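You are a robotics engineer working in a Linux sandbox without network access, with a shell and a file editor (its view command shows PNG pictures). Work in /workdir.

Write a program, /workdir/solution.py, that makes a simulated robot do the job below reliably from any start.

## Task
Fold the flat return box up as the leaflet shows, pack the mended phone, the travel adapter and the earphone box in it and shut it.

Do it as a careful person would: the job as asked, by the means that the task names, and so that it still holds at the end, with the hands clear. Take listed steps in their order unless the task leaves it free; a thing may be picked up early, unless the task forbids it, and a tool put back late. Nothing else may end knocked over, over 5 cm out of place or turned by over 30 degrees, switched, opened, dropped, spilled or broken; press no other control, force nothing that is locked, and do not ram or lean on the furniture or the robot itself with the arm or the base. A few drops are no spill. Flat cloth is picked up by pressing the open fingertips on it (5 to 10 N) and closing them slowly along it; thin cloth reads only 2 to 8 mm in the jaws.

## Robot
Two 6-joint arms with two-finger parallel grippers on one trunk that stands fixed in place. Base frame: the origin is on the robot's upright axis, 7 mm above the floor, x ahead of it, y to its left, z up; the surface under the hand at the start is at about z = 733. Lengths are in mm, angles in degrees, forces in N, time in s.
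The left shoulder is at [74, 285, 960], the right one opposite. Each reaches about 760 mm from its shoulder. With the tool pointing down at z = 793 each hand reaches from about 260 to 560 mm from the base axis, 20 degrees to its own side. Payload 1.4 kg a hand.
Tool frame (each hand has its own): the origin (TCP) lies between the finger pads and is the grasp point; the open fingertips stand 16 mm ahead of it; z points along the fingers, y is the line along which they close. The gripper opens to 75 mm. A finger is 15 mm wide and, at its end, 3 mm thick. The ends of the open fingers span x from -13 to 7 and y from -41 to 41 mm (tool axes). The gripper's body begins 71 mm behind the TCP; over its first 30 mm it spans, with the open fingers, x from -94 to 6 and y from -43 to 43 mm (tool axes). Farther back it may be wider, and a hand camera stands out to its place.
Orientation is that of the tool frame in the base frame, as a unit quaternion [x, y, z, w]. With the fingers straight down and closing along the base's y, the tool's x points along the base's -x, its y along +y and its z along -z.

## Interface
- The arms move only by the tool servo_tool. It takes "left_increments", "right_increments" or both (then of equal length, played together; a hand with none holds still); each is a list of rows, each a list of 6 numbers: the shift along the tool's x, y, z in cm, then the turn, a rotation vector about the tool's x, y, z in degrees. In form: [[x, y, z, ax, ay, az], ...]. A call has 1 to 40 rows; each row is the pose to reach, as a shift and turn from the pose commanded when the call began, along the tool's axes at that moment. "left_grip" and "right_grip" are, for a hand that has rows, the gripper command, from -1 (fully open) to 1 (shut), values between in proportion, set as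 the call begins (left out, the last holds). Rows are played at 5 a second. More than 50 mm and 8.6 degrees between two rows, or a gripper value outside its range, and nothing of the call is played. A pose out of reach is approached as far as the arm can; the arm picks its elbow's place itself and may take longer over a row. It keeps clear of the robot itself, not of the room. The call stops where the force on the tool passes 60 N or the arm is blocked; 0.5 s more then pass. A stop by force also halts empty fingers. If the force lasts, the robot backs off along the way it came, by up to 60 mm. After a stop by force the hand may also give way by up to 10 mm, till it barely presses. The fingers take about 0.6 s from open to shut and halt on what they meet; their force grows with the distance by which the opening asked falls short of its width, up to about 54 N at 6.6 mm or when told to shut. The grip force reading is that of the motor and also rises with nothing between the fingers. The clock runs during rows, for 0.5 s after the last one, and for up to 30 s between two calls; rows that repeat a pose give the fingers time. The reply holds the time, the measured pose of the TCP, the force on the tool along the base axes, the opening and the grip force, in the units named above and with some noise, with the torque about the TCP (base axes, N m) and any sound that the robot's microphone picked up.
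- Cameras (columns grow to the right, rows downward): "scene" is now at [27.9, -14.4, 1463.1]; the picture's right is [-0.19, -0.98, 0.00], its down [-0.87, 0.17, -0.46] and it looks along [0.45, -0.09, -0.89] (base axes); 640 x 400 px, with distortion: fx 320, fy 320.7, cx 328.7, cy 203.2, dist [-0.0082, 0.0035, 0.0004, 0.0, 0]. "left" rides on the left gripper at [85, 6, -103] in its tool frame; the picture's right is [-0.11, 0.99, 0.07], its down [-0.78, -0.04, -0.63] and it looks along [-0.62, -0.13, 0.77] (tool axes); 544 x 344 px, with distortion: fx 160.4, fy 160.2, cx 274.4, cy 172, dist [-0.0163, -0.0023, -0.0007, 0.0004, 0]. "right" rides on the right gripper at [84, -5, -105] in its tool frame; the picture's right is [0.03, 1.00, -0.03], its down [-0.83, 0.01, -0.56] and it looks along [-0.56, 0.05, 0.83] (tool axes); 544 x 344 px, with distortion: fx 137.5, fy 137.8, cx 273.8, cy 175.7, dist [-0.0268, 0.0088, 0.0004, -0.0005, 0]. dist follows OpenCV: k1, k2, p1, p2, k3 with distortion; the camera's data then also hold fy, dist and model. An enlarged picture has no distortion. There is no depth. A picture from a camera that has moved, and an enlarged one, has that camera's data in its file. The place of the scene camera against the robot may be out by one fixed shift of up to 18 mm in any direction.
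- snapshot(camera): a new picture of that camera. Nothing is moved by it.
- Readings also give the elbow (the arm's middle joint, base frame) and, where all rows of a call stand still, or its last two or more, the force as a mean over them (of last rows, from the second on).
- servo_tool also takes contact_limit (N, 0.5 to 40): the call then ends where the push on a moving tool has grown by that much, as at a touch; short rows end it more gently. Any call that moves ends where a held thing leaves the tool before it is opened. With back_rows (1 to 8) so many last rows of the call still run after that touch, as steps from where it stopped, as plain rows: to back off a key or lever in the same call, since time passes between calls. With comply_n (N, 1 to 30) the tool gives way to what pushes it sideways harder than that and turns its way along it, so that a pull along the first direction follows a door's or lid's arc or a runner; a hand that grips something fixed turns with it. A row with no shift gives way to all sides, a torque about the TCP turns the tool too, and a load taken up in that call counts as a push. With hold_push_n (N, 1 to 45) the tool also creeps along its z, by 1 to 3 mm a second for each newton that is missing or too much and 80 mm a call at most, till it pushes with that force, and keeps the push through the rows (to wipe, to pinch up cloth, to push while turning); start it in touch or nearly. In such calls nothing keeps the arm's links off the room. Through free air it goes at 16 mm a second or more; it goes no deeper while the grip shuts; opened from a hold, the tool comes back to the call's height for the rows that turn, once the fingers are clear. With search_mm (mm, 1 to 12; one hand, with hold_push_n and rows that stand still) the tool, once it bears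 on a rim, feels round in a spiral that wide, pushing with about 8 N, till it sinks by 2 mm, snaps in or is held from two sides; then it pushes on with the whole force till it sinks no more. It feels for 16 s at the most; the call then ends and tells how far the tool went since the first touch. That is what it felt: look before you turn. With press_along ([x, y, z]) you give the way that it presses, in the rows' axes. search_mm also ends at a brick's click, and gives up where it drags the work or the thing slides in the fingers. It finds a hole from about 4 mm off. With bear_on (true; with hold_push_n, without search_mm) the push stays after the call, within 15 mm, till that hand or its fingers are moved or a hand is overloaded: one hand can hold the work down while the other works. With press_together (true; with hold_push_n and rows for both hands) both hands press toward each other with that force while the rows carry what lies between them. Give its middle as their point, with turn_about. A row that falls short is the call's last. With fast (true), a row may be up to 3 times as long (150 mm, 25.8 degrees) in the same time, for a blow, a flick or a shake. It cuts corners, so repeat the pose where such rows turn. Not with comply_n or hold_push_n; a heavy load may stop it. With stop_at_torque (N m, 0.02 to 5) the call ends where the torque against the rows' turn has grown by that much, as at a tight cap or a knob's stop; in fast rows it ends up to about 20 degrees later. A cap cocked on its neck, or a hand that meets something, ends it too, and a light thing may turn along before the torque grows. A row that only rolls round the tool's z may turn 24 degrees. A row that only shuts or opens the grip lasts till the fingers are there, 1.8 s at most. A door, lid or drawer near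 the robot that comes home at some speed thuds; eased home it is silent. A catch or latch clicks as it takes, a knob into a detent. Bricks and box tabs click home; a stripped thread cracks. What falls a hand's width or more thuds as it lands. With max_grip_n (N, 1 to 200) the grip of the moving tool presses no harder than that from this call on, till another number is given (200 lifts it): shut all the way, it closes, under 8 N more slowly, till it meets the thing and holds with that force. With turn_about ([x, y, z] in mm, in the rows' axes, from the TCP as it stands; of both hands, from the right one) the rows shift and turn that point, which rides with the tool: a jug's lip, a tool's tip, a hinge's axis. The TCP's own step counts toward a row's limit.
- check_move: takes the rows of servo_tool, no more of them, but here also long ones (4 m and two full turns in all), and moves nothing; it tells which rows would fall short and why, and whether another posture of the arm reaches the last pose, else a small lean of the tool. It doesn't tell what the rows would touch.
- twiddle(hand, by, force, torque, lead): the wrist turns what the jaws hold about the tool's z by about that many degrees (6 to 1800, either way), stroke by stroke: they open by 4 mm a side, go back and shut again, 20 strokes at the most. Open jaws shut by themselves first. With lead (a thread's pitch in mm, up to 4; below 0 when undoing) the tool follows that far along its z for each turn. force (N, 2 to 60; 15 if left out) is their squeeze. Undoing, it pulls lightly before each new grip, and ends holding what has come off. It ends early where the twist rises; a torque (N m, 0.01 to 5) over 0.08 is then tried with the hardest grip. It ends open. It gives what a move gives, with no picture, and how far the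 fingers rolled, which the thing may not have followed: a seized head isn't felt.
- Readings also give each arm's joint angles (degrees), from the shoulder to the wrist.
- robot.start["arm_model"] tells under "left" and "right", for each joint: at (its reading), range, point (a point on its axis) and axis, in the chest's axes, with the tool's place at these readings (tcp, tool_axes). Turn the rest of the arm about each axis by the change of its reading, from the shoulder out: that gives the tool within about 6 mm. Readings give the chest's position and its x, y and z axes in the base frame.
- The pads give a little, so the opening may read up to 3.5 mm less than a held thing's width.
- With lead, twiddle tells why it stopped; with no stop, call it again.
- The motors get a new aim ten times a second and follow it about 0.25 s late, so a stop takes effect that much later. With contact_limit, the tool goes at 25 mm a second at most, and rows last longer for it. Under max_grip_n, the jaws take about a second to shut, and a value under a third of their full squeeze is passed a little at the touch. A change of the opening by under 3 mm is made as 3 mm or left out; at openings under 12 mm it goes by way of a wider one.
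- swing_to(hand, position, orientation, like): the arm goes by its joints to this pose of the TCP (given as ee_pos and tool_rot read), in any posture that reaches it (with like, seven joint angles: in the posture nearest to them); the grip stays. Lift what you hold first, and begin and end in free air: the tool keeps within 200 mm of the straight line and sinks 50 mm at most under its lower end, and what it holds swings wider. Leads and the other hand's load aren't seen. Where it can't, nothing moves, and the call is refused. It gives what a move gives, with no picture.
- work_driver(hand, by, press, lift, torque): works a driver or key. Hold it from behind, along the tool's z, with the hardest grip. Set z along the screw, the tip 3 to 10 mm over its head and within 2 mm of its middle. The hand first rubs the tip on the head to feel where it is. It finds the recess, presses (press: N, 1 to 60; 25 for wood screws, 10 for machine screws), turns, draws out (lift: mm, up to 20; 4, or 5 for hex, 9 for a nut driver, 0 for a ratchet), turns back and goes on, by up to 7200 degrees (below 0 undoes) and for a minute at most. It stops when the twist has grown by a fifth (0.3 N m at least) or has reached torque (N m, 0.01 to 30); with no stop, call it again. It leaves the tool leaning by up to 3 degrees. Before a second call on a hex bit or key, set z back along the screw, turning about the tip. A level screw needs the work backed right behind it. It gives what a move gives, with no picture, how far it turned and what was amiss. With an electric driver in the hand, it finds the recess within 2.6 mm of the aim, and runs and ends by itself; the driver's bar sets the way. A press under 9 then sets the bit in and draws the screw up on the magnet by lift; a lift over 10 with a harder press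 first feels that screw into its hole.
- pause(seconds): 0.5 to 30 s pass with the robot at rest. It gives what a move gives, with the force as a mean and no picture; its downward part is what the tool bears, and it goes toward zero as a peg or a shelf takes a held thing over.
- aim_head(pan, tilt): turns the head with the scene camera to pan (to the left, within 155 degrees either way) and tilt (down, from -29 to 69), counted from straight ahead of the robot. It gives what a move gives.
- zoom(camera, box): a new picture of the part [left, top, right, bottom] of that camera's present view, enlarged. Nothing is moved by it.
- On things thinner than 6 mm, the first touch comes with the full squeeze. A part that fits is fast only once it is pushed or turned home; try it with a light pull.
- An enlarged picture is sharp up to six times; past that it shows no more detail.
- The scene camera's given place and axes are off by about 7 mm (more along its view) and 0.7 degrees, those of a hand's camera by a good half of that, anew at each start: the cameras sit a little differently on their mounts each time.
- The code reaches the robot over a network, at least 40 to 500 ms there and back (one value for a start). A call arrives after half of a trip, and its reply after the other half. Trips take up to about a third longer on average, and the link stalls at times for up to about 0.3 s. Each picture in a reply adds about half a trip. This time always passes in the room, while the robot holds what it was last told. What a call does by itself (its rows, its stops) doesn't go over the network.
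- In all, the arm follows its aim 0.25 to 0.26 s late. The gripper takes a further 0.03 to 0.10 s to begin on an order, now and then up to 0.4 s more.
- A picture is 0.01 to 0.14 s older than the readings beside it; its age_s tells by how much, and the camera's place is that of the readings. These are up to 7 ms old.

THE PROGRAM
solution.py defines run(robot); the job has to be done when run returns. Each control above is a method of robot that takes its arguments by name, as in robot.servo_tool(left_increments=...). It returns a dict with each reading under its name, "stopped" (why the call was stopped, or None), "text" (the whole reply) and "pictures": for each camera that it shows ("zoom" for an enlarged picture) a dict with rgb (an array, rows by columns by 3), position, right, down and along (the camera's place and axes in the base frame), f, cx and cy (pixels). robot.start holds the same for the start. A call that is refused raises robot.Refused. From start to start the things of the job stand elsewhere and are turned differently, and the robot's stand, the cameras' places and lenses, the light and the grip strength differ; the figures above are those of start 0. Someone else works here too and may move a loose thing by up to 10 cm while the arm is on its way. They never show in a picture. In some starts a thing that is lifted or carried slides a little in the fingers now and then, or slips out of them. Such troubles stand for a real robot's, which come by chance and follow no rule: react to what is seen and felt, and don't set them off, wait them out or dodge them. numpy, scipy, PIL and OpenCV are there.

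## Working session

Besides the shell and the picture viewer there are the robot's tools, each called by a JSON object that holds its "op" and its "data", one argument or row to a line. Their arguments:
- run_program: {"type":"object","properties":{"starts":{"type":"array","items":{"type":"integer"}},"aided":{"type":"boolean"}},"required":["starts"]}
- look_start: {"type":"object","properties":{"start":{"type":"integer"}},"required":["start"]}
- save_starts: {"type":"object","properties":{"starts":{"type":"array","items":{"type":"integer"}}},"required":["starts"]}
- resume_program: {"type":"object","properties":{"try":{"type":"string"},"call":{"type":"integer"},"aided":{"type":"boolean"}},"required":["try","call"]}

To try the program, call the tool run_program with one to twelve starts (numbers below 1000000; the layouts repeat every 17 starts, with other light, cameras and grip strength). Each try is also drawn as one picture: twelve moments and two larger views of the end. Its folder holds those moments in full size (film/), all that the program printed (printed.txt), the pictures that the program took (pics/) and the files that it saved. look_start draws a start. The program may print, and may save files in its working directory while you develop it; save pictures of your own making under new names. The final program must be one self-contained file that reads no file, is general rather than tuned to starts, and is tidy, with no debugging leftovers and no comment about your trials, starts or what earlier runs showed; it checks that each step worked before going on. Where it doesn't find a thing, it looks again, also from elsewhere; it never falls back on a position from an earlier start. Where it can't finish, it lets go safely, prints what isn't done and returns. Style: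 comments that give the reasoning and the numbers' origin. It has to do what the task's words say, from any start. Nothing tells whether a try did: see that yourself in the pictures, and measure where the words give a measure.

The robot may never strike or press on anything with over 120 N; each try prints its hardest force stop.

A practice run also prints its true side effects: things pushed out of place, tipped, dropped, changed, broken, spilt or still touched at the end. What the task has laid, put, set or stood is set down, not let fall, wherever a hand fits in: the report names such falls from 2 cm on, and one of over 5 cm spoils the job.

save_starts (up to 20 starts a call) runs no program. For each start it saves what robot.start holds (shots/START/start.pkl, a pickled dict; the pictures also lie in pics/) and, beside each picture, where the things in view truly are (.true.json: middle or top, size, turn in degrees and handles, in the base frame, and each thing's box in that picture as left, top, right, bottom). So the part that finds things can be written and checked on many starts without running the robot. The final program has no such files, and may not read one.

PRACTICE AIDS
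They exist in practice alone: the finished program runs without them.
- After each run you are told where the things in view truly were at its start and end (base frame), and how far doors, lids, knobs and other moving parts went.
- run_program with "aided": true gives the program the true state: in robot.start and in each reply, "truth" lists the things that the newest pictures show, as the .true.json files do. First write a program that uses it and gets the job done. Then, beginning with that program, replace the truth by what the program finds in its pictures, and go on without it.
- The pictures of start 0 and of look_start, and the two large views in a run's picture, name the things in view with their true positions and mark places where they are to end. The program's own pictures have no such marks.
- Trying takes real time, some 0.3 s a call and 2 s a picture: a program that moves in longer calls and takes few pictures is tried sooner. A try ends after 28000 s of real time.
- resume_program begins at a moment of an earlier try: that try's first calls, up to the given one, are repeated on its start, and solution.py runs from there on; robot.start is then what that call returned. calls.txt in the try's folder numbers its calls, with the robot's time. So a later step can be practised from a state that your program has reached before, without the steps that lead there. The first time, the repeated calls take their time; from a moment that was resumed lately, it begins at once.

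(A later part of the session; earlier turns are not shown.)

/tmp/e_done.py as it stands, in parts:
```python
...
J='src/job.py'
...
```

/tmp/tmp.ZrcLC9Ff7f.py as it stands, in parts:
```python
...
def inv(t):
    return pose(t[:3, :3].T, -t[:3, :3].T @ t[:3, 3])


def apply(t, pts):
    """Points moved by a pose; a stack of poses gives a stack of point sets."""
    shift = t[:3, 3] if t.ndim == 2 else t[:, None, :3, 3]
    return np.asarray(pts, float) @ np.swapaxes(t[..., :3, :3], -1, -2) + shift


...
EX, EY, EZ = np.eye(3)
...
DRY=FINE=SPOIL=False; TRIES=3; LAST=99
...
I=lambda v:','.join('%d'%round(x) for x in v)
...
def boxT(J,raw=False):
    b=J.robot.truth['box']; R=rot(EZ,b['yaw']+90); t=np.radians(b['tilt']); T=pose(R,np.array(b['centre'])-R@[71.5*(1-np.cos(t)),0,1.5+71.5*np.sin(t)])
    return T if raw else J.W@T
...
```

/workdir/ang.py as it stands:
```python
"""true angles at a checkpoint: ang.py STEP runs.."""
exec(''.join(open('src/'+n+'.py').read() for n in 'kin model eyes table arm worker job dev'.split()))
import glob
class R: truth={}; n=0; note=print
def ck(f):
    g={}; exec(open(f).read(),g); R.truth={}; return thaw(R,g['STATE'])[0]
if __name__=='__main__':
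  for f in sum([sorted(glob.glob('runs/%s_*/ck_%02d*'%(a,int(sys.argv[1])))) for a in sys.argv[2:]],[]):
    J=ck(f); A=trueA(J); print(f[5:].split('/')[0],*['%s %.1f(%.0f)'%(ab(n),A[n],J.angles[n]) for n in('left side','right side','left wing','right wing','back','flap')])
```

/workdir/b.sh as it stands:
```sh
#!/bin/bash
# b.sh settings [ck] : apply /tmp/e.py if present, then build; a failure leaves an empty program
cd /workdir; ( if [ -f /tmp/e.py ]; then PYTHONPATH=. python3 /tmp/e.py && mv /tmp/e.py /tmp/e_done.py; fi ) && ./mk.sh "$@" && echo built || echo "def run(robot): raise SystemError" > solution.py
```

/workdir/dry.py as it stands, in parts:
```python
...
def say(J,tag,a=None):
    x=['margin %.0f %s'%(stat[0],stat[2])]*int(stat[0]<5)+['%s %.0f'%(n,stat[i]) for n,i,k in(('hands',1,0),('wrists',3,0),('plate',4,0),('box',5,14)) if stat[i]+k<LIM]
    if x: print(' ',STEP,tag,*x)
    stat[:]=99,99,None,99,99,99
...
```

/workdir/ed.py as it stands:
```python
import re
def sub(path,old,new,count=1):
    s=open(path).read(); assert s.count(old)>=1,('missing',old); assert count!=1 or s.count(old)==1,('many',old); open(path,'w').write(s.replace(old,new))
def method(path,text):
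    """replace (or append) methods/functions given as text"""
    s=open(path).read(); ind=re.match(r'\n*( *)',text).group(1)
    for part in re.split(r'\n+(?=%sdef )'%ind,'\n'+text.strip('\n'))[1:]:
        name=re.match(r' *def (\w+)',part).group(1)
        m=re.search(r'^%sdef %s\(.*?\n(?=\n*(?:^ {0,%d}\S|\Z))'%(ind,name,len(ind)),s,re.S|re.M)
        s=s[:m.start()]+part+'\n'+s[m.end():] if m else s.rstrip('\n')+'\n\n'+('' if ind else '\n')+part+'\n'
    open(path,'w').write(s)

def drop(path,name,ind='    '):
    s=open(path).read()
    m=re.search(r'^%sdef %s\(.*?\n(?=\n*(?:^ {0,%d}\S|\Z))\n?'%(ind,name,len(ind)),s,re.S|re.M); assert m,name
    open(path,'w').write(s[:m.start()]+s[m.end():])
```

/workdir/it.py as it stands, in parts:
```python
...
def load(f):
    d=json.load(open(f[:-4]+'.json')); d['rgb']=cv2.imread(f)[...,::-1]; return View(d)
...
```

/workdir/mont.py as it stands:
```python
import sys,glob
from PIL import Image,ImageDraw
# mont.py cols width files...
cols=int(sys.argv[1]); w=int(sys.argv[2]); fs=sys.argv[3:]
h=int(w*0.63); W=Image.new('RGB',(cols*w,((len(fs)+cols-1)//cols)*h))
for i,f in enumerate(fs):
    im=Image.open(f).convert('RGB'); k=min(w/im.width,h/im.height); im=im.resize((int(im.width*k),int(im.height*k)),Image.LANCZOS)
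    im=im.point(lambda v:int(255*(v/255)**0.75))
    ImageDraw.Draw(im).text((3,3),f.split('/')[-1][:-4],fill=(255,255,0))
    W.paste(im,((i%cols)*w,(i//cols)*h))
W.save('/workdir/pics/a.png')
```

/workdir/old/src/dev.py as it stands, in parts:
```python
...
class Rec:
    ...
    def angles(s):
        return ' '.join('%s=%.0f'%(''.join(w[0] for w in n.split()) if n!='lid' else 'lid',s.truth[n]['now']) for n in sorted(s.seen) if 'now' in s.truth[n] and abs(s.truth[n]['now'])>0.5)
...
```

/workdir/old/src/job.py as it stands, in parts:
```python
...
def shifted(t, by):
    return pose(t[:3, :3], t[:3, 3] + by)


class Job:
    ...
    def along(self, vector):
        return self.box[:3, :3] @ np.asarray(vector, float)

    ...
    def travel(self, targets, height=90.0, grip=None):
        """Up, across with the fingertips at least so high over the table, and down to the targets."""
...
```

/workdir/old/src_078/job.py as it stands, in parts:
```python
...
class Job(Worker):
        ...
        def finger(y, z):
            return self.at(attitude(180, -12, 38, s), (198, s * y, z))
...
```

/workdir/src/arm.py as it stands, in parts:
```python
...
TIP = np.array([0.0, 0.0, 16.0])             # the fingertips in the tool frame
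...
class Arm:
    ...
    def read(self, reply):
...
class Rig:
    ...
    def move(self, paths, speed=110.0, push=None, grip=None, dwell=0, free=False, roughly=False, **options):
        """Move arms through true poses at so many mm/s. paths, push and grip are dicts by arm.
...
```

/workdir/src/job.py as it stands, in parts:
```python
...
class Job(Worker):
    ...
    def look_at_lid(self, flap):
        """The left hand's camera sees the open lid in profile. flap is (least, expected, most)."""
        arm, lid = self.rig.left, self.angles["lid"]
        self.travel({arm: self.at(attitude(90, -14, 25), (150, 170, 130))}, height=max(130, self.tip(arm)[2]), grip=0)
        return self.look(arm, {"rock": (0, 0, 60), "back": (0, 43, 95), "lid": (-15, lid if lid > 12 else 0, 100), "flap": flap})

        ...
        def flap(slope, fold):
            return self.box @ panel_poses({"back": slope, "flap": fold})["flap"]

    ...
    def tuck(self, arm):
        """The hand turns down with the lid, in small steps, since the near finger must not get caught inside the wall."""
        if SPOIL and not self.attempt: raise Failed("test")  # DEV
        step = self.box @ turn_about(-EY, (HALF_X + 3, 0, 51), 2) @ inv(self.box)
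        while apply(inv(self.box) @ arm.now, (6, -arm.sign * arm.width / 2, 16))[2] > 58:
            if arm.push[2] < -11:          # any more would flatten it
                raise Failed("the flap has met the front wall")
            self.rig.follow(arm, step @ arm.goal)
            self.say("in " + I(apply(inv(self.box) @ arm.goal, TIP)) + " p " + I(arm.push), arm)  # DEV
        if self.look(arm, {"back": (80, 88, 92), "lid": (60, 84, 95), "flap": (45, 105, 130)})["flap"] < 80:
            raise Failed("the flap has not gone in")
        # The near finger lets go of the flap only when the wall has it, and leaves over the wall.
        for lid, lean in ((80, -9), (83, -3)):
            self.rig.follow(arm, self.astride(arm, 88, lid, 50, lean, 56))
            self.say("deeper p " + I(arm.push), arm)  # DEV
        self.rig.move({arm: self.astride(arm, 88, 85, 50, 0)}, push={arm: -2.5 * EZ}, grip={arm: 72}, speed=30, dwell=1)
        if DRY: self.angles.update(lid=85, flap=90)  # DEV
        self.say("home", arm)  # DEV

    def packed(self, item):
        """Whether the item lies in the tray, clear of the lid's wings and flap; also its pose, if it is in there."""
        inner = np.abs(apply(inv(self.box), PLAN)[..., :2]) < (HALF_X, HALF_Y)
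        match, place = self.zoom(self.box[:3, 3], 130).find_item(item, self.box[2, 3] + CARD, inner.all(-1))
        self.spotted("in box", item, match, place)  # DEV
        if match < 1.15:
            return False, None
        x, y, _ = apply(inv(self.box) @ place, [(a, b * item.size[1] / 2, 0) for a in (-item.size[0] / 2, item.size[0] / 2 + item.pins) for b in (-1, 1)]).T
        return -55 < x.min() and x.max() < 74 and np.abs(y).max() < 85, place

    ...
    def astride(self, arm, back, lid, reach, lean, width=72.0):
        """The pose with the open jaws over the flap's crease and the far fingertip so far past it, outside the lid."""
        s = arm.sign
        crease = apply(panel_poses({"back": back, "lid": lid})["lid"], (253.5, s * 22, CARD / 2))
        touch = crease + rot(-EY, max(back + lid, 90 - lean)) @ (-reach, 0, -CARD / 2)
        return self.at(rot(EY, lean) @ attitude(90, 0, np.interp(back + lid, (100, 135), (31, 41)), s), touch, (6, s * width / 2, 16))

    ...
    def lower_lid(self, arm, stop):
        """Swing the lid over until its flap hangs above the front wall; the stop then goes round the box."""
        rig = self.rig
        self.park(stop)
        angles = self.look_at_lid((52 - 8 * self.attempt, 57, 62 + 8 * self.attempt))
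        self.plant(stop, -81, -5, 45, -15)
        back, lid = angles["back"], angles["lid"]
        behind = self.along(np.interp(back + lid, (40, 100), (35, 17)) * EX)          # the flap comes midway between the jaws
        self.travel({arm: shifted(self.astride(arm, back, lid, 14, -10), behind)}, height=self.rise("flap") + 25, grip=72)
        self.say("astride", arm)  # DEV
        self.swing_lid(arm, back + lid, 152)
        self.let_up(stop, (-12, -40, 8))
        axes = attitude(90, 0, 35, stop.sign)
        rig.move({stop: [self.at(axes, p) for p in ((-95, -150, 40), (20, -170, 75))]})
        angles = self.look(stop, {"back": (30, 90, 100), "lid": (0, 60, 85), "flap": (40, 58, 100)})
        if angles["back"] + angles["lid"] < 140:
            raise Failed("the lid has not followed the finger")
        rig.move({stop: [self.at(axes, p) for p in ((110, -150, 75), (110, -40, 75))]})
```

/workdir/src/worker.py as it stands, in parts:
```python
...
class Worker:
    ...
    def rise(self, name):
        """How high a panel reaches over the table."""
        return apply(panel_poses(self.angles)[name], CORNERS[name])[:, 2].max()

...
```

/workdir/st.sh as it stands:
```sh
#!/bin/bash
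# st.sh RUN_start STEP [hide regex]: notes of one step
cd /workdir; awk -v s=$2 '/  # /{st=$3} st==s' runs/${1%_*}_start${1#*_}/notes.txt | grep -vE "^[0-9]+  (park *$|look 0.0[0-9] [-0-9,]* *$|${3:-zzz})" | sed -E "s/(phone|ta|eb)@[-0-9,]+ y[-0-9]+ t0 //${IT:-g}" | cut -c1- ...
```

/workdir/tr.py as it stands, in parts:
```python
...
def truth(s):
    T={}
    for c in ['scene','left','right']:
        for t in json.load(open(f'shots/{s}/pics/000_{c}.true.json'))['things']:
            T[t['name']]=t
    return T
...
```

{"op": "resume_program", "data": {
  "try": "runs/116_start82",
  "call": 416,
  "aided": true
}}

```text
start 82: the program ran to its end; ended at 1460 s after 159 calls; force stops 0; side effects: none; picture: runs/117_start82/film.png
truly, at the start (base frame, mm): flat return box middle [351.0, -86.0, 748.0], turned -85.0 degrees; mended phone middle [350.0, 209.0, 755.0], turned -97.0 degrees; flat return box inside top [353.0, -86.0, 750.0], turned -85.0 degrees; travel adapter middle [457.0, -282.0, 757.0], turned -129.0 degrees; earphone box middle [609.0, -266.0, 758.0], turned -168.0 degrees; flat return box left front ear middle [245.0, 22.0, 748.0], turned to -0.0 degrees (shut 90.0, open 0.0); flat return box right front ear middle [264.0, -209.0, 748.0], turned to -0.0 degrees (shut 90.0, open 0.0); flat return box right side middle [361.0, -201.0, 748.0], turned to 0.0 degrees (shut 90.0, open 0.0); flat return box left side middle [342.0, 30.0, 748.0], turned to 0.0 degrees (shut 90.0, open 0.0); flat return box front wall middle [255.0, -94.0, 748.0], turned to -0.0 degrees (shut 90.0, open 0.0); flat return box wall top middle [228.0, -96.0, 748.0], turned to -0.0 degrees (shut 90.0, open 0.0); flat return box right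 back ear middle [456.0, -193.0, 748.0], turned to 0.0 degrees (shut 90.0, open 0.0); flat return box inner wall middle [200.0, -98.0, 748.0], turned to -0.0 degrees (shut 90.0, open 0.0); flat return box left back ear middle [437.0, 38.0, 748.0], turned to 0.0 degrees (shut 90.0, open 0.0); flat return box back wall middle [447.0, -78.0, 748.0], turned to -0.0 degrees (shut 90.0, open 0.0); flat return box right lid wing middle [550.0, -175.0, 748.0], turned to 0.0 degrees (shut 90.0, open 0.0)
truly, at the end (base frame, mm): flat return box middle [407.0, -33.0, 748.0], turned -81.0 degrees; mended phone middle [430.0, -20.0, 758.0], turned -80.0 degrees; flat return box inside top [408.0, -32.0, 750.0], turned -81.0 degrees; travel adapter middle [384.0, 0.0, 760.0], turned -81.0 degrees; earphone box middle [394.0, -79.0, 761.0], turned -81.0 degrees; blue charging lead middle [340.0, 320.0, 749.0]; green charging lead middle [372.0, 435.0, 749.0]; wide blue plug middle [408.0, 388.0, 751.0], turned -75.0 degrees; narrow blue plug middle [454.0, 350.0, 751.0], turned -74.0 degrees; wide green plug middle [465.0, 473.0, 751.0], turned -85.0 degrees; narrow green plug middle [483.0, 434.0, 751.0], turned -101.0 degrees; flat return box right side middle [422.0, -123.0, 773.0], turned to 89.6 degrees (shut 90.0, open 0.0); flat return box left side middle [392.0, 57.0, 773.0], turned to 91.1 degrees (shut 90.0, open 0.0); flat return box left lid wing middle [462.0, 64.0, 851.0], turned to 93.0 degrees (shut 90.0, open 0.0); flat return box right lid wing middle [491.0, -105.0, 851.0], turned to 94.9 degrees (shut 90.0, open 0.0); flat return box wall top middle [339.0, -44.0, 797.0], turned to 92.6 degrees (shut 90.0, open 0.0)
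truly, parts that move: flat return box left front ear turns from 90 (shut) to 0 (open) degrees: -0 at the start, -75.9 to 147.8 on the way, 89.6 at the end; flat return box right front ear turns from 90 (shut) to 0 (open) degrees: -0 at the start, -76.3 to 152.1 on the way, 89.6 at the end; flat return box right side turns from 90 (shut) to 0 (open) degrees: 0 at the start, 0 to 160.3 on the way, 89.6 at the end; flat return box left side turns from 90 (shut) to 0 (open) degrees: 0 at the start, 0 to 160.2 on the way, 91.1 at the end; flat return box front wall turns from 90 (shut) to 0 (open) degrees: -0 at the start, -0 to 90.6 on the way, 89.4 at the end; flat return box wall top turns from 90 (shut) to 0 (open) degrees: -0 at the start, -0 to 98.1 on the way, 92.6 at the end; flat return box right back ear turns from 90 (shut) to 0 (open) degrees: 0 at the start, -76.2 to 145.5 on the way, 86.8 at the end; flat return box inner wall turns from 90 (shut) to 0 (open) degrees: -0 at the start, -0 to 106.6 on the way, 86.6 at the end
```

```bash
cd /workdir && cat runs/117_start82/notes.txt | cut -c1-150; sed -n 1,45p src/model.py
```

```text
416  # 16 shut 417,-5,1
416  park 
417  park 
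420 LOOK! 0.01 1,0,0 rock 0/0 back 30/37 lid 11/0 flap 54/58
427  stop r -89,-10,-1 F -3,-2,16 ta@-19,34,14 y-90 t0 eb@-21,-44,14 y-91 t0 
428  astride l 215,16,90 F 1,0,1 w72 lid=-1 
429  swing l -21,17,162 F 0,9,17 w72 lid=60 
433 LOOK! 0.01 1,0,0 back 74/37 lid 56/58 flap 60/58
433 AT shut:1479 lower_lid:1885
439  park back=44 lid=29 phone@23,8,12 y-89 t0 
440 LOOK! 0.01 0,0,0 rock 0/0 back 38/44 lid 39/29 flap 75/58
440  park 
441 AGAIN shut the lid has not followed the finger
441  park 
442  park 
445  look 0.01 1,0,0 rock 0/0 back 42/44 lid 31/29 flap 59/58
452  stop r -86,-10,-1 F -3,-2,18 phone@23,8,12 y-89 t0 ta@-19,35,14 y-90 t0 eb@-21,-44,14 y-91 t0 
453  astride l 137,15,144 F 3,-2,0 w72 
454  swing l -52,22,118 F -1,2,2 w72 back=90 lid=61 
458  look 0.01 1,0,1 back 92/90 lid 62/62 flap 56/55
463  stop r 80,22,2 F -2,-2,13 flap=55 rbe=90 BOX -4,0,-1 phone@23,8,12 y-89 t0 ta@-20,35,14 y-90 t0 eb@-21,-44,14 y-90 t0 
466  look 0.01 1,-1,0 back 90/88 lid 65/65 flap 54/56
466  bend -40,17,103 near 20,26 p 0,0,-2 l -49,21,97 F 1,0,0 w56 lid=65 phone@24,7,12 y-89 t0 ta@-20,35,14 y-89 t0 eb@-21,-44,14 y-90 t0 
471  look 0.01 1,-1,0 back 88/87 lid 67/66 flap 64/64
471  bend -39,17,99 near 13,25 p 1,-1,-1 l -41,20,95 F -1,1,1 w56 back=87 flap=64 
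476 LOOK! 0.01 1,-1,0 back 87/86 lid 68/68 flap 121/79
476  bend -32,17,94 near 4,26 p 2,-1,0 l -32,20,91 F -4,1,2 w56 lid=68 flap=79 
480  look 0.01 1,-1,0 back 87/86 lid 66/66 flap 100/92
480  bend -27,18,92 near -2,28 p 3,-1,-1 l -26,19,92 F -4,1,1 w56 flap=92 
485  look 0.01 1,-1,0 back 87/86 lid 67/67 flap 105/96
485  bend -25,17,91 near -4,29 p 3,-1,-1 l -25,19,89 F -4,3,2 w56 flap=96 
490 LOOK! 0.01 1,0,0 back 87/86 lid 67/67 flap 118/102
490  bend -21,18,89 near -6,27 p 4,-2,-2 l -22,19,88 F -5,4,2 w57 flap=102 
492  in -23,18,86 p 4,-2,-1 l -23,18,84 F -2,1,0 w57 flap=105 
493  in -24,18,82 p 4,-2,-1 l -24,18,80 F -1,1,1 w57 lid=71 
494  in -25,18,79 p 4,-2,-1 l -24,18,77 F -1,0,0 w57 flap=108 
495  in -26,18,75 p 4,-2,-1 l -25,18,74 F -1,0,0 w57 lid=75 
496  in -27,18,72 p 4,-2,-1 l -26,18,70 F -2,0,0 w57 lid=77 
497  in -27,18,68 p 4,-2,-1 l -27,18,67 F -2,0,0 w57 
499  look 0.01 1,0,0 back 87/86 lid 79/79 flap 114/108
502  deeper p 2,-3,-1 l -30,18,72 F -4,3,1 w57 flap=102 
505  deeper p 1,-2,-3 l -28,12,76 F -2,2,4 w57 lid=74 flap=105 BOX -3,-4,2 phone@25,7,12 y-89 t0 ta@-19,34,14 y-90 t0 eb@-21,-44,14 y-90 t0 
506  home l -36,12,70 F 0,-1,2 w72 back=89 flap=78 BOX -3,-4,2 
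509  home p -2,3,0 l -41,14,61 F 2,-2,2 w72 lid=82 flap=58 BOX -4,-3,2 phone@24,8,12 y-89 t0 ta@-20,35,14 y-90 t0 
512  home p -2,3,-2 l -42,14,58 F 1,-2,5 w72 flap=50 BOX -5,-3,2 
515  home p -2,3,-3 l -43,15,57 F 1,-2,6 w72 lid=84 BOX -5,-3,2 
516  pressed l -43,15,56 F 1,-1,5 w72 flap=45 BOX -4,-2,2 
517  free l -42,44,115 F 0,-1,-1 w72 back=83 lid=58 flap=58 BOX -4,-2,2 eb@-20,-44,14 y-90 t0 
519  park back=81 BOX -5,-3,2 
522 LOOK! 0.01 0,0,0 back 42/50 lid 60/49
522 AGAIN shut it did not hold
524  park back=50 lid=49 rbe=88 
525  park 
529  pinch r -43,-92,25 F -1,0,3 w2 phone@24,8,12 y-89 t0 eb@-21,-43,14 y-90 t0 
532  brought r -43,-92,25 F -4,1,6 w2 BOX -4,1,1 ta@-19,35,14 y-89 t0 
536  park BOX -4,1,1 
537  look 0.19 2,0,1 ls 91/91 rs 90/90
538  look 0.10 2,1,1 ls 99/91 rs 89/90
538  park 
542  pinch r -42,-93,28 F -1,0,3 w2 BOX -3,-2,0 phone@24,8,12 y-89 t0 
544  brought r -42,-93,28 F 0,0,2 w2 BOX -5,0,1 phone@24,8,12 y-89 t0 ta@-19,36,14 y-90 t0 eb@-21,-44,14 y-90 t0 
548  park BOX -5,0,1 
549  look 0.19 2,0,0 ls 91/91 rs 90/90
550  look 0.09 3,1,0 ls 99/91 rs 88/90
550  park BOX -3,-1,0 
553  look 0.02 1,1,0 rock 0/0 back 48/49 lid 50/49 flap 57/58
560  stop r -86,-7,-1 F -4,-3,15 phone@24,8,12 y-89 t0 ta@-19,36,14 y-90 t0 
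561  astride l 67,12,148 F 0,-1,0 w72 
562  swing l -8,20,130 F 4,3,5 w72 back=67 lid=59 lbe=101 BOX -5,-1,1 phone@25,9,12 y-89 t0 ta@-18,36,14 y-90 t0 eb@-20,-43,14 y-90 t0 
566  look 0.01 1,1,0 back 73/67 lid 55/58 flap 55/54
566 AT shut:1479 lower_lid:1885
572  park back=51 lid=50 lbe=88 BOX -3,1,-1 phone@25,9,12 y-89 t0 ta@-18,36,14 y-90 t0 eb@-20,-43,14 y-90 t0 
573  look 0.01 0,1,0 rock 0/0 back 51/51 lid 51/50 flap 56/57
573  park 
574 AGAIN shut the lid has not followed the finger
574 GAVE UP 16 shutting the lid
574  park 
575  end 


# ---------------------------------------------------------------- the box
# Box frame: origin on the table under the middle of the floor panel, x toward the lid, y to the left, z up.
# The die-cut (mm) was measured in enlarged pictures of the flat blank.
CARD = 3.0
HALF_X, HALF_Y, WALL = 71.5, 91.5, 49.2


def _both_halves(points):
    return points + [(x, -y) for x, y in points[::-1]]


def _panels():
    """name: (parent, a point of the crease, the axis of the fold, the flat outline counter-clockwise)."""
    p = {"floor": (None, None, None, _both_halves([(71.5, 91.5), (-71.5, 91.5)])),
         "front": ("floor", (-71.5, 0), EY, _both_halves([(-71.5, 92.8), (-120.7, 92.8)])),
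         "top": ("front", (-120.7, 0), EY, _both_halves([(-120.7, 88.6), (-127.4, 88.6)])),
         "inner": ("top", (-127.4, 0), EY, _both_halves([(-127.4, 88.6), (-174.3, 85.6), (-174.3, 67.5), (-177.3, 65.5),
                                                         (-177.3, 35), (-174.3, 33)])),
         "back": ("floor", (71.5, 0), -EY, _both_halves([(121, 91.5), (71.5, 91.5)])),
         "lid": ("back", (121, 0), -EY, _both_halves([(253.5, 87.2), (121, 87.2)])),
         "flap": ("lid", (253.5, 0), -EY, _both_halves([(293.5, 72), (253.5, 82)]))}
    for s, side in ((1, "left"), (-1, "right")):
        def half(points):
            return [(x, s * y) for x, y in points][::s]
        p[side + " side"] = ("floor", (0, s * 91.5), s * EX, half([(68.5, 91.5), (68.5, 140.6), (-68.5, 140.6), (-68.5, 91.5)]))
        p[side + " front ear"] = (side + " side", (-68.3, 0), EY,
                                  half([(-68.3, 94.7), (-68.3, 138.5), (-108.3, 138.5), (-128, 128.3), (-128, 94.7)]))
        p[side + " back ear"] = (side + " side", (68.3, 0), -EY,
                                 half([(125.3, 94.8), (125.3, 128.4), (105.7, 138.5), (68.3, 138.5), (68.3, 94.8)]))
        p[side + " wing"] = ("lid", (0, s * 87.2), s * EX,
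                             half([(247.3, 87.2), (232.5, 127.7), (172.4, 127.7), (156.6, 120), (143.7, 111.5), (135, 103.5),
                                   (129, 94.5), (127.5, 87.2)]))
    return p


PANELS = _panels()
FOLDS = [n for n in PANELS if n != "floor"]
# Folds that hang on one another.
LID_GROUPS = [("back", "lid", "flap"), ("left wing", "right wing")]
TRAY_GROUPS = [(s + " side", s + " front ear", s + " back ear") for s in ("left", "right")] + [("front", "top", "inner")]
SLOTS = [[(-67, y0), (-67, y1), (-62.3, y1), (-62.3, y0)] for y0, y1 in ((32, 68.6), (-68.6, -32))]
```

```bash
cd /workdir; cat tips.py pic.py; python3 tips.py 117_82 runs/116_start82/ck_16_416.txt 486 510; ls runs/117_start82/pics | head -60; python3 mont.py 3 620 $(python3 pic.py 117_82:432 117_82:433 117_82:489 117_82:490 117_82:498 117_82:499)
```

```text
"""tips.py RUN CKFILE a b: both tips (box frame of the checkpoint) per call"""
import sys,pickle
from ang import *
r=sys.argv[1].split('_'); J=ck(sys.argv[2]); J=J[0] if isinstance(J,tuple) else J
for n,k,rep,i in pickle.load(open(f'runs/{r[0]}_start{r[1]}/log.pkl','rb')):
    if int(sys.argv[3])<=i<=int(sys.argv[4]) and 'left_ee_pos' in rep and n=='servo_tool':
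        for a in J.rig.arms: a.read(rep)
        print(i,*[f'{a.name[0]} {I(J.tip(a))} F {I(a.force)} |' for a in J.rig.arms])
"""picture files by call number"""
import glob,re,sys
def pictures(run):
    calls=[l.split() for l in open(run+'/calls.txt') if re.match(r'\d+ ',l)]
    shots=[int(c[0]) for c in calls if c[3] in('zoom','snapshot')]
    files=sorted(glob.glob(run+'/pics/*.png'),key=lambda f:int(f.split('/')[-1].split('_')[0]))
    return dict(zip(shots[::-1],files[::-1]))
def named(a):
    run,n=a.split(':'); return pictures('runs/%s_start%s'%tuple(run.split('_')))[int(n)]
if __name__=='__main__': print(*map(named,sys.argv[1:]))
486 l -29,21,89 F -5,2,2 | r 82,24,2 F -1,-1,13 |
487 l -28,21,89 F -4,1,1 | r 82,24,2 F -1,0,13 |
488 l -27,21,88 F -5,4,2 | r 82,24,2 F -1,-2,14 |
491 l -29,19,84 F -3,2,2 | r 82,24,2 F 0,-1,14 |
492 l -28,20,84 F -2,1,0 | r 82,24,2 F -2,-1,13 |
493 l -29,20,80 F -1,1,1 | r 82,24,2 F -1,-1,14 |
494 l -29,20,77 F -1,0,0 | r 82,24,2 F -1,-1,15 |
495 l -30,20,74 F -1,0,0 | r 82,24,2 F -1,-1,13 |
496 l -31,20,70 F -2,0,0 | r 82,24,2 F -1,0,13 |
497 l -32,20,67 F -2,0,0 | r 82,24,2 F -2,-1,13 |
500 l -31,21,71 F -4,2,2 | r 82,24,2 F -2,0,14 |
501 l -33,21,72 F -3,3,1 | r 82,24,2 F 0,0,14 |
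502 l -34,20,72 F -4,3,1 | r 82,24,2 F -2,-1,14 |
503 l -32,14,77 F -3,3,3 | r 82,24,2 F -2,0,13 |
504 l -32,14,77 F -4,4,4 | r 82,24,2 F 0,-2,13 |
505 l -33,14,76 F -2,2,4 | r 82,24,2 F -1,-1,14 |
506 l -40,14,70 F 0,-1,2 | r 82,24,2 F -2,0,14 |
507 l -45,16,62 F 1,-2,2 | r 82,24,2 F -1,0,15 |
508 l -45,16,61 F 0,-2,2 | r 82,24,2 F -2,-2,14 |
509 l -46,16,61 F 2,-2,2 | r 82,24,2 F -1,-2,14 |
510 l -46,16,59 F 1,-2,3 | r 82,24,2 F -2,-1,13 |
471_zoom.json
471_zoom.png
472_scene.json
472_scene.png
474_left.json
474_left.png
475_zoom.json
475_zoom.png
487_right.json
487_right.png
488_zoom.json
488_zoom.png
496_zoom.json
496_zoom.png
497_scene.json
497_scene.png
498_scene.json
498_scene.png
500_left.json
500_left.png
501_zoom.json
501_zoom.png
513_right.json
513_right.png
514_zoom.json
514_zoom.png
522_left.json
522_left.png
523_zoom.json
523_zoom.png
527_left.json
527_left.png
528_zoom.json
528_zoom.png
532_left.json
532_left.png
533_zoom.json
533_zoom.png
536_left.json
536_left.png
537_zoom.json
537_zoom.png
541_left.json
541_left.png
542_zoom.json
542_zoom.png
546_left.json
546_left.png
547_zoom.json
547_zoom.png
555_left.json
555_left.png
556_zoom.json
556_zoom.png
579_left.json
579_left.png
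580_zoom.json
580_zoom.png
583_scene.json
583_scene.png
```

View /workdir/pics/a.png

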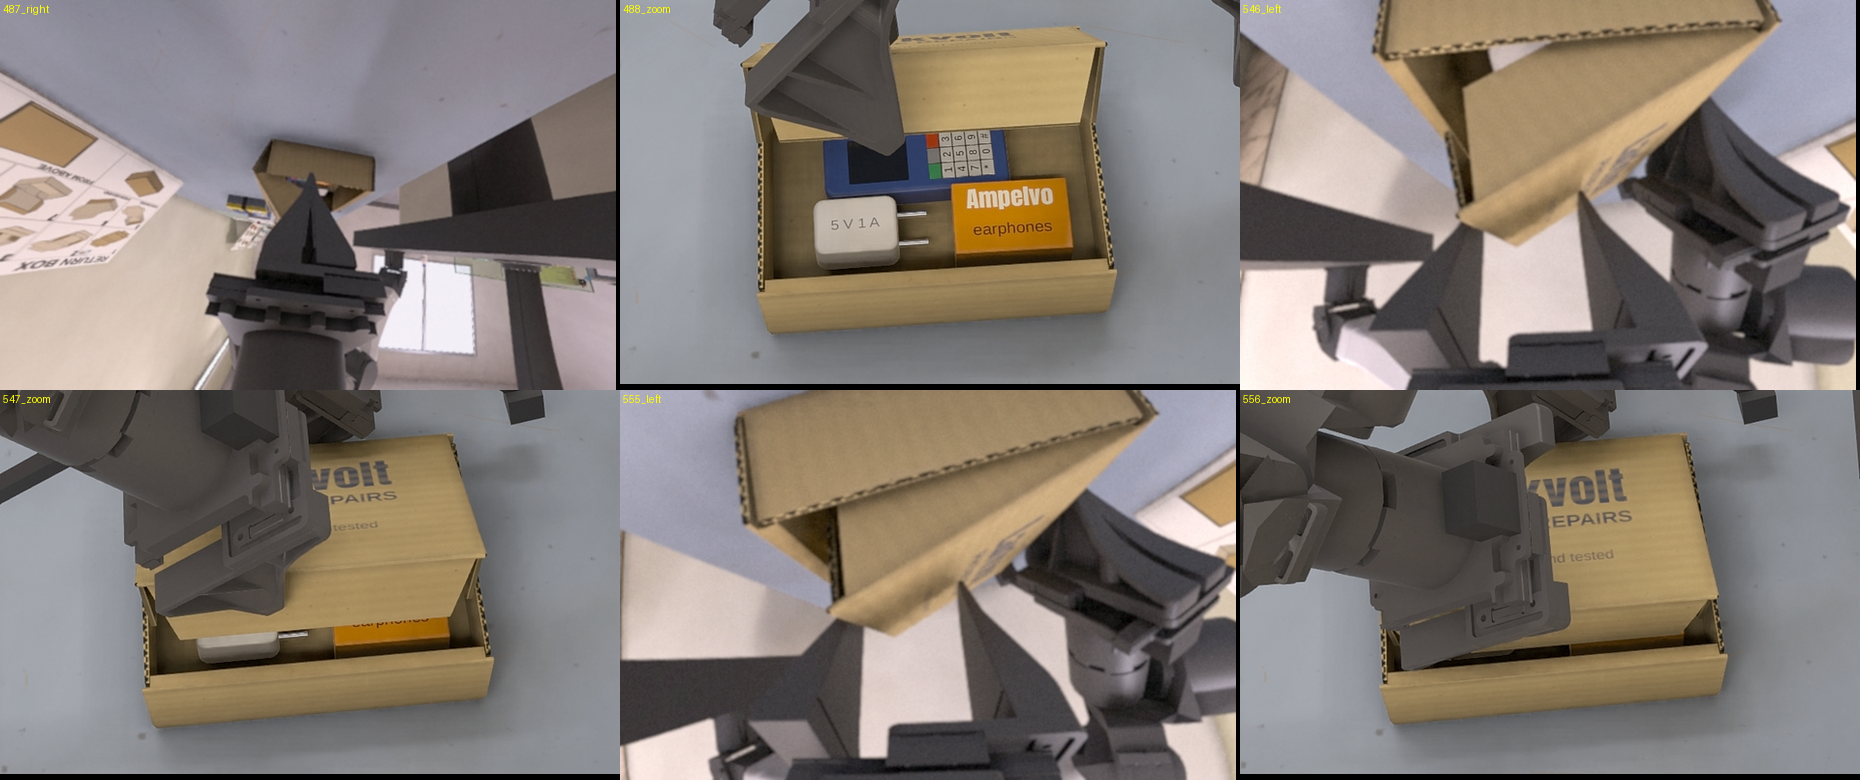

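```bash
cd /workdir && cat > jq.py <<'EOF'
"""jq.py RUN CKFILE a b [arm]: joints and tips per call"""
import sys,pickle
from ang import *
r=sys.argv[1].split('_'); J=ck(sys.argv[2]); J=J[0] if isinstance(J,tuple) else J
a=J.rig.right if len(sys.argv)>5 else J.rig.left
print('range',a.kin.range.round().tolist(),'err',a.errors[:6].round(1))
for n,k,rep,i in pickle.load(open(f'runs/{r[0]}_start{r[1]}/log.pkl','rb')):
    if int(sys.argv[3])<=i<=int(sys.argv[4]) and 'left_ee_pos' in rep and n=='servo_tool':
        a.read(rep); T=inv(J.box)@a.now
        print(i,len(k.get(a.name+'_increments',[])),'q',a.q.round(1),'near',I(apply(T,(6,-a.sign*a.width/2,16))),'far',I(apply(T,(6,a.sign*a.width/2,16))),'F',I(a.force),[x for x in rep if x not in ('truth','text','t','stopped') and not x.startswith(('left_','right_','chest','head'))])
EOF
python3 jq.py 117_82 runs/116_start82/ck_16_416.txt 427 430;  python3 jq.py 117_82 runs/116_start82/ck_16_416.txt 486 510; python3 - <<'EOF'
import pickle
for n,k,rep,i in pickle.load(open('/workdir/runs/117_start82/log.pkl','rb')):
    if 427<=i<=436: print(i,n,[(t['name'][16:],t.get('now'),t.get('tilt'),t['centre']) for t in rep.get('truth',[]) if t['name'] in('flat return box','flat return box back wall','flat return box lid','flat return box lid flap')])
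EOF
```

```text
range [[-148.0, 173.0], [-88.0, 118.0], [2.0, 175.0], [-88.0, 88.0], [2.0, 178.0], [-118.0, 118.0]] err [-0.1 -0.3  0.2  1.2 -0.9 -1.8]
427 0 q [ 13.3  41.3  69.4  46.8  70.8 -70.3] near 150,176,127 far 150,176,127 F 0,0,1 ["right joints allow a turn about the tool's z of"]
428 15 q [ 24.1  64.3  42.6  35.7  66.9 -61.2] near 182,20,73 far 249,21,100 F 0,0,1 ["left joints allow a turn about the tool's z of"]
429 38 q [ 28.4  31.1  83.4  47.7  46.3 -45.5] near -58,21,167 far 12,22,149 F 0,9,17 ["left joints allow a turn about the tool's z of"]
430 0 q [ 28.4  31.2  83.4  48.4  45.6 -45.7] near -61,21,168 far 8,21,148 F 0,9,16 ["right joints allow a turn about the tool's z of"]
range [[-148.0, 173.0], [-88.0, 118.0], [2.0, 175.0], [-88.0, 88.0], [2.0, 178.0], [-118.0, 118.0]] err [-0.1 -0.3  0.2  1.2 -0.9 -1.8]
486 1 q [ 33.5  24.9 109.   16.5  59.9 -45.8] near -57,25,84 far 0,26,86 F -5,2,2 ["left joints allow a turn about the tool's z of"]
487 1 q [ 33.5  25.1 108.8  16.5  59.9 -46. ] near -56,26,84 far 1,26,86 F -4,1,1 ["left joints allow a turn about the tool's z of"]
488 1 q [ 33.4  25.3 108.7  16.5  59.9 -46. ] near -55,25,83 far 1,26,85 F -5,4,2 ["left joints allow a turn about the tool's z of"]
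491 1 q [ 34.2  24.7 111.   13.2  61.  -46.2] near -57,24,78 far -1,24,82 F -3,2,2 ["left joints allow a turn about the tool's z of"]
492 1 q [ 34.2  24.7 111.1  13.   61.1 -46.2] near -56,24,78 far 0,25,82 F -2,1,0 ["left joints allow a turn about the tool's z of"]
493 1 q [ 34.6  24.1 113.4   9.9  62.2 -46.3] near -57,24,73 far 0,25,79 F -1,1,1 ["left joints allow a turn about the tool's z of"]
494 1 q [ 35.2  23.5 115.6   6.8  63.4 -46.4] near -57,24,70 far -1,25,77 F -1,0,0 ["left joints allow a turn about the tool's z of"]
495 1 q [ 35.8  22.9 117.9   3.5  64.7 -46.7] near -57,24,65 far -2,25,75 F -1,0,0 ["left joints allow a turn about the tool's z of"]
496 1 q [ 36.5  22.5 120.2  -0.   66.4 -46.6] near -58,25,60 far -2,25,72 F -2,0,0 ["left joints allow a turn about the tool's z of"]
497 1 q [ 37.1  22.1 122.5  -3.5  67.7 -47. ] near -58,25,56 far -3,25,70 F -2,0,0 ["left joints allow a turn about the tool's z of"]
500 2 q [ 36.1  22.4 120.    0.5  65.7 -45.9] near -58,25,62 far -3,26,73 F -4,2,2 ["left joints allow a turn about the tool's z of"]
501 1 q [ 36.1  22.4 119.6   1.4  65.3 -45.7] near -60,25,63 far -4,26,73 F -3,3,1 ["left joints allow a turn about the tool's z of"]
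502 1 q [ 36.2  22.4 119.6   1.5  65.2 -45.7] near -61,24,63 far -6,25,73 F -4,3,1 ["left joints allow a turn about the tool's z of"]
503 2 q [ 35.1  24.4 114.8   6.6  61.3 -45.1] near -59,18,70 far -3,18,76 F -3,3,3 ["left joints allow a turn about the tool's z of"]
504 1 q [ 35.1  24.6 114.2   7.5  61.2 -45.1] near -60,18,70 far -3,18,76 F -4,4,4 ["left joints allow a turn about the tool's z of"]
505 1 q [ 35.   24.9 113.9   8.   61.  -45.1] near -61,18,69 far -4,19,74 F -2,2,4 ["left joints allow a turn about the tool's z of"]
506 3 q [ 35.   25.9 113.3   9.6  59.6 -44.4] near -76,18,65 far -4,19,68 F 0,-1,2 ["left joints allow a turn about the tool's z of"]
507 1 q [ 35.   26.6 114.2   8.9  59.3 -44.3] near -81,20,57 far -9,20,59 F 1,-2,2 ["left joints allow a turn about the tool's z of"]
508 1 q [ 35.   26.6 114.7   8.2  59.2 -44.1] near -81,20,56 far -9,21,58 F 0,-2,2 ["left joints allow a turn about the tool's z of"]
509 1 q [ 35.   26.6 114.7   8.3  59.2 -44.1] near -82,20,56 far -9,21,58 F 2,-2,2 ["left joints allow a turn about the tool's z of"]
510 2 q [ 35.   26.7 115.1   7.6  59.2 -44. ] near -82,21,54 far -10,21,56 F 1,-2,3 ["left joints allow a turn about the tool's z of"]
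427 servo_tool [('', None, 0, [426.0, -15.0, 748.0]), ('back wall', 37.0, None, [517.0, -14.0, 763.0])]
428 servo_tool [('', None, 0, [426.0, -15.0, 748.0]), ('lid flap', 58.1, None, [649.0, -12.0, 869.0]), ('lid', -0.8, None, [594.0, -13.0, 812.0])]
429 servo_tool [('', None, 0, [426.0, -15.0, 748.0]), ('lid flap', 58.5, None, [420.0, -15.0, 900.0]), ('lid', 59.6, None, [479.0, -15.0, 847.0])]
430 servo_tool [('', None, 0, [426.0, -16.0, 748.0]), ('lid flap', 58.5, None, [416.0, -16.0, 898.0]), ('lid', 59.0, None, [476.0, -15.0, 847.0])]
431 servo_tool [('', None, 0, [425.0, -16.0, 748.0]), ('lid flap', 58.4, None, [408.0, -16.0, 895.0]), ('lid', 58.0, None, [470.0, -16.0, 846.0])]
432 snapshot [('', None, 0, [425.0, -16.0, 748.0]), ('lid flap', 58.4, None, [407.0, -16.0, 894.0]), ('lid', 57.9, None, [470.0, -16.0, 846.0])]
433 zoom [('', None, 0, [425.0, -16.0, 748.0]), ('lid flap', 58.4, None, [407.0, -16.0, 894.0]), ('lid', 57.8, None, [469.0, -16.0, 846.0])]
434 servo_tool [('', None, 0, [425.0, -16.0, 748.0]), ('lid flap', 58.4, None, [398.0, -16.0, 891.0]), ('lid', 54.1, None, [462.0, -16.0, 846.0])]
435 servo_tool [('', None, 0, [426.0, -16.0, 748.0]), ('back wall', 43.5, None, [515.0, -14.0, 765.0]), ('lid', 29.4, None, [552.0, -13.0, 846.0])]
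436 servo_tool [('', None, 0, [426.0, -16.0, 748.0]), ('back wall', 43.5, None, [515.0, -14.0, 765.0]), ('lid', 29.4, None, [552.0, -13.0, 846.0]), ('lid flap', 58.1, None, [559.0, -13.0, 924.0])]
```

```bash
cd /workdir && cat > /tmp/e.py <<'EOF'
from ed import *
J='src/job.py'
sub(J,'''        back, lid = angles["back"], angles["lid"]
        behind = self.along(np.interp(back + lid, (40, 100), (35, 17)) * EX)          # the flap comes midway between the jaws
        self.travel({arm: shifted(self.astride(arm, back, lid, 14, -10), behind)}, height=self.rise("flap") + 25, grip=72)
        self.say("astride", arm)  # DEV
        self.swing_lid(arm, back + lid, 152)
''','''        self.swing_lid(arm)
''')
sub(J,"        angles = self.look_at_lid((52 - 8","        self.look_at_lid((52 - 8")
method(J,'''
    def swing_lid(self, arm):
        """Take the flap between the open jaws and draw the lid over with the far finger.

        The back wall has to be up before the lid's own crease reaches 60 degrees, or the wings jam on the back ears.
        So the finger first goes down the lid, and then slides up it again, pulling the wall along by friction.
        """
        start, path, forces = self.angles["back"] + self.angles["lid"], [], []
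        # Slope of the lid, fold of its crease, the fingertip's reach, the hand's lean, N downward (or the box tips).
        slopes, *columns = np.transpose([(45, 0, 18, -10, 0), (80, 18, 22, -16, 0.8), (100, 36, 38, -14, 1.3),
                                         (118, 48, 52, -5, 1), (135, 55, 39, 3, 0.4), (152, 62, 27, 22, 1)])
        for slope in np.linspace(start, 152, 14):
            lid, reach, lean, down = (np.interp(slope, slopes, column) for column in columns)
            lid = max(lid, self.angles["lid"])
            path.append(self.astride(arm, slope - lid, lid, reach, lean))
            forces.append(self.along((-1.6, 0, -down)))
        behind = self.along(np.interp(start, (40, 100), (30, 16)) * EX)          # the flap comes midway between the jaws
        self.travel({arm: shifted(path[0], behind)}, height=self.rise("flap") + 25, grip=72)
        self.say("astride", arm)  # DEV
        if FINE:  # DEV
            for p, f in zip(path[:-1], forces): self.rig.move({arm: p}, push={arm: f}, speed=50); self.say("fine " + I(apply(inv(self.box) @ p, TIP)) + " lid at " + I(apply(inv(boxT(self, 1)), self.robot.truth["lid"]["centre"])), arm)  # DEV
            path, forces = path[-1:], forces[-1:]  # DEV
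        self.rig.move({arm: path}, push={arm: forces}, speed=50, dwell=1)
        self.say("swing", arm)  # DEV
''')
s=open(J).read()
a=s.index("        # The near finger lets go of the flap only when"); b=s.index("    def packed(")
s=s[:a]+'''        # The far finger goes on down while the near one leaves over the wall: 3 N for the lid's spring, 2 for the rubbing flap.
        for lid, lean, width in ((83, -9, 56), (87, -1, 56), (89, 5, 56), (89, 5, 72)):
            self.rig.move({arm: self.astride(arm, 88, lid, 50, lean, width)}, push={arm: -5 * EZ}, grip={arm: width}, speed=30, dwell=1)
            if DRY: self.angles.update(lid=lid, flap=90)  # DEV
            self.say("home", arm)  # DEV

'''+s[b:]
open(J,'w').write(s)
EOF
./b.sh "FINE=True;TRIES=1" runs/116_start82/ck_16_416.txt; python3 dry.py "[16]" 0 5 14 2>&1 | tail -8
```

```text
built
  File "/workdir/dry.py", line 98, in <module>
    if STEP in which: f(*a)
                      ~^^^^
  File "<string>", line 1492, in shut
  File "<string>", line 1886, in lower_lid
  File "<string>", line 1467, in swing_lid
  File "<string>", line 1918, in boxT
KeyError: 'box'
```

{"op": "resume_program", "data": {
  "try": "runs/116_start82",
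  "call": 416,
  "aided": true
}}

```text
start 82: the program ran to its end; ended at 1176 s after 40 calls; force stops 0; side effects: none; picture: runs/118_start82/film.png
truly, at the start (base frame, mm): flat return box middle [351.0, -86.0, 748.0], turned -85.0 degrees; mended phone middle [350.0, 209.0, 755.0], turned -97.0 degrees; flat return box inside top [353.0, -86.0, 750.0], turned -85.0 degrees; travel adapter middle [457.0, -282.0, 757.0], turned -129.0 degrees; earphone box middle [609.0, -266.0, 758.0], turned -168.0 degrees; flat return box left front ear middle [245.0, 22.0, 748.0], turned to -0.0 degrees (shut 90.0, open 0.0); flat return box right front ear middle [264.0, -209.0, 748.0], turned to -0.0 degrees (shut 90.0, open 0.0); flat return box right side middle [361.0, -201.0, 748.0], turned to 0.0 degrees (shut 90.0, open 0.0); flat return box left side middle [342.0, 30.0, 748.0], turned to 0.0 degrees (shut 90.0, open 0.0); flat return box front wall middle [255.0, -94.0, 748.0], turned to -0.0 degrees (shut 90.0, open 0.0); flat return box wall top middle [228.0, -96.0, 748.0], turned to -0.0 degrees (shut 90.0, open 0.0); flat return box right back ear middle [456.0, -193.0, 748.0], turned to 0.0 degrees (shut 90.0, open 0.0); flat return box inner wall middle [200.0, -98.0, 748.0], turned to -0.0 degrees (shut 90.0, open 0.0); flat return box left back ear middle [437.0, 38.0, 748.0], turned to 0.0 degrees (shut 90.0, open 0.0); flat return box back wall middle [447.0, -78.0, 748.0], turned to -0.0 degrees (shut 90.0, open 0.0); flat return box right lid wing middle [550.0, -175.0, 748.0], turned to 0.0 degrees (shut 90.0, open 0.0)
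truly, at the end (base frame, mm): flat return box middle [396.0, -4.0, 748.0], turned -80.0 degrees; mended phone middle [434.0, 9.0, 758.0], turned -79.0 degrees; flat return box inside top [397.0, -4.0, 750.0], turned -80.0 degrees; travel adapter middle [376.0, 25.0, 760.0], turned -78.0 degrees; earphone box middle [389.0, -52.0, 761.0], turned -79.0 degrees; blue charging lead middle [340.0, 320.0, 749.0]; green charging lead middle [372.0, 435.0, 749.0]; wide blue plug middle [408.0, 388.0, 751.0], turned -75.0 degrees; narrow blue plug middle [454.0, 350.0, 751.0], turned -74.0 degrees; wide green plug middle [465.0, 473.0, 751.0], turned -85.0 degrees; narrow green plug middle [483.0, 434.0, 751.0], turned -101.0 degrees; flat return box left side middle [380.0, 86.0, 773.0], turned to 89.9 degrees (shut 90.0, open 0.0); flat return box right side middle [412.0, -94.0, 773.0], turned to 90.1 degrees (shut 90.0, open 0.0); flat return box left lid wing middle [513.0, 104.0, 849.0], turned to 93.4 degrees (shut 90.0, open 0.0); flat return box left back ear middle [453.0, 71.0, 773.0], turned to 88.2 degrees (shut 90.0, open 0.0); charger switch middle [580.0, 549.0, 810.0], slid to 0.0 (shut 0.0, open 14.0)
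truly, parts that move: flat return box left front ear turns from 90 (shut) to 0 (open) degrees: -0 at the start, -0 to -0 on the way, -0 at the end; flat return box right front ear turns from 90 (shut) to 0 (open) degrees: -0 at the start, -0 to -0 on the way, -0 at the end; flat return box right side turns from 90 (shut) to 0 (open) degrees: 0 at the start, 0 to 90.3 on the way, 90.1 at the end; flat return box left side turns from 90 (shut) to 0 (open) degrees: 0 at the start, 0 to 89.9 on the way, 89.9 at the end; flat return box front wall turns from 90 (shut) to 0 (open) degrees: -0 at the start, -0 to 89.4 on the way, 89.4 at the end; flat return box wall top turns from 90 (shut) to 0 (open) degrees: -0 at the start, -0 to 92.7 on the way, 91.9 at the end; flat return box right back ear turns from 90 (shut) to 0 (open) degrees: 0 at the start, 0 to 90 on the way, 86.5 at the end; flat return box inner wall turns from 90 (shut) to 0 (open) degrees: -0 at the start, -0 to 87.3 on the way, 87.3 at the end
```

```bash
cd /workdir && ./st.sh 118_82 16 | cut -c1-140
```

```text
416  # 16 shut 417,-5,1
420 LOOK! 0.01 2,0,1 rock 0/0 back 30/37 lid 10/0 flap 55/58
427  stop r -89,-9,-1 F -3,-1,19 
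428  astride l 213,15,91 F 0,0,1 w72 
429  fine 183,17,92 lid at 168,2,66 l 187,14,82 F 0,0,0 w72 back=34 flap=70 BOX -6,-1,-2 
430  fine 166,17,111 lid at 155,1,82 l 166,15,110 F 3,0,0 w72 back=44 flap=59 BOX -6,-1,-2 
431  fine 145,17,127 lid at 142,1,94 l 144,16,128 F 3,-1,0 w72 back=52 BOX -6,-1,-2 
432  fine 123,17,139 lid at 128,1,102 l 122,17,141 F 3,0,2 w72 back=60 BOX -6,-1,-2 
433  fine 103,17,145 lid at 116,1,108 l 103,18,148 F 3,0,3 w72 back=65 BOX -6,-1,-2 
434  fine 82,17,147 lid at 106,1,112 l 87,18,153 F 4,-1,2 w72 back=70 lid=4 BOX -6,-1,-2 
435  fine 63,17,142 lid at 97,1,114 l 73,18,155 F 3,1,2 w72 back=74 BOX -6,-1,-2 
436  fine 44,17,134 lid at 76,1,118 l 43,19,136 F 2,0,4 w72 back=83 lid=7 BOX -6,-1,-2 
437  fine 27,17,128 lid at 66,1,118 l 25,18,131 F 1,0,1 w72 back=88 flap=64 BOX -6,-1,-2 
438  fine 16,17,120 lid at 57,1,116 l 14,18,124 F 0,0,3 w72 back=90 lid=12 BOX -6,-1,-2 
439  fine -2,17,123 lid at 47,-1,112 l 0,19,122 F 4,-2,1 w72 lid=21 flap=58 BOX -7,1,0 
440  fine -20,17,123 lid at 34,0,110 l -15,21,122 F 4,0,1 w72 lid=30 BOX -6,3,2 phone@36,8,14 y-90 t1 eb@-21,-44,15 y-91 t1 
441  fine -37,17,123 lid at 40,-1,112 l -10,21,126 F 2,1,1 w70 lid=25 flap=63 BOX -7,4,2 ta@-19,33,14 y-89 t1 
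442  swing l -6,21,128 F 3,2,5 w71 lid=23 BOX -7,4,2 
446 LOOK! 0.22 7,0,0 back 99/90 lid 10/19 flap 63/62
447 LOOK! 0.01 1,0,0 back 93/90 lid 17/19 flap 72/62
447 AT shut:1492 lower_lid:1892
453  park back=43 lid=10 flap=58 BOX -4,14,8 
454  look 0.01 0,0,0 rock 0/0 back 40/43 lid 11/10 flap 58/58
455 AGAIN shut the lid has not followed the finger
455 GAVE UP 16 shutting the lid
456  end 
```

```bash
cd /workdir && python3 tips.py 118_82 runs/116_start82/ck_16_416.txt 436 444; python3 - <<'EOF'
import pickle
for n,k,rep,i in pickle.load(open('/workdir/runs/118_start82/log.pkl','rb')):
    if i in(440,441): print(i,[l for l in rep['text'].splitlines() if not l.startswith(('left_','right_','chest','head','truth'))])
EOF
python3 mont.py 3 620 $(python3 pic.py 118_82:419 118_82:445 118_82:446)
```

```text
436 l 43,19,136 F 2,0,4 | r -89,-9,-1 F -4,-4,18 |
437 l 25,18,131 F 1,0,1 | r -89,-9,-1 F -3,-3,18 |
438 l 14,18,124 F 0,0,3 | r -89,-9,-1 F -2,-3,18 |
439 l 0,19,122 F 4,-2,1 | r -89,-9,-1 F -4,-4,20 |
440 l -15,21,122 F 4,0,1 | r -89,-9,-1 F -3,-4,19 |
441 l -10,21,126 F 2,1,1 | r -89,-9,-1 F -3,-4,20 |
442 l -6,21,128 F 3,2,5 | r -89,-9,-1 F -4,-3,18 |
443 l -16,16,132 F 3,2,6 | r -105,-51,5 F -1,1,-1 |
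444 l -18,15,132 F 2,2,5 | r 20,-170,75 F -2,1,0 |
440 ['t: 1135.7', "left joints allow a turn about the tool's z of: [70.0, -170.0]"]
441 ['t: 1137.4', "left joints allow a turn about the tool's z of: [70.0, -170.0]"]
```

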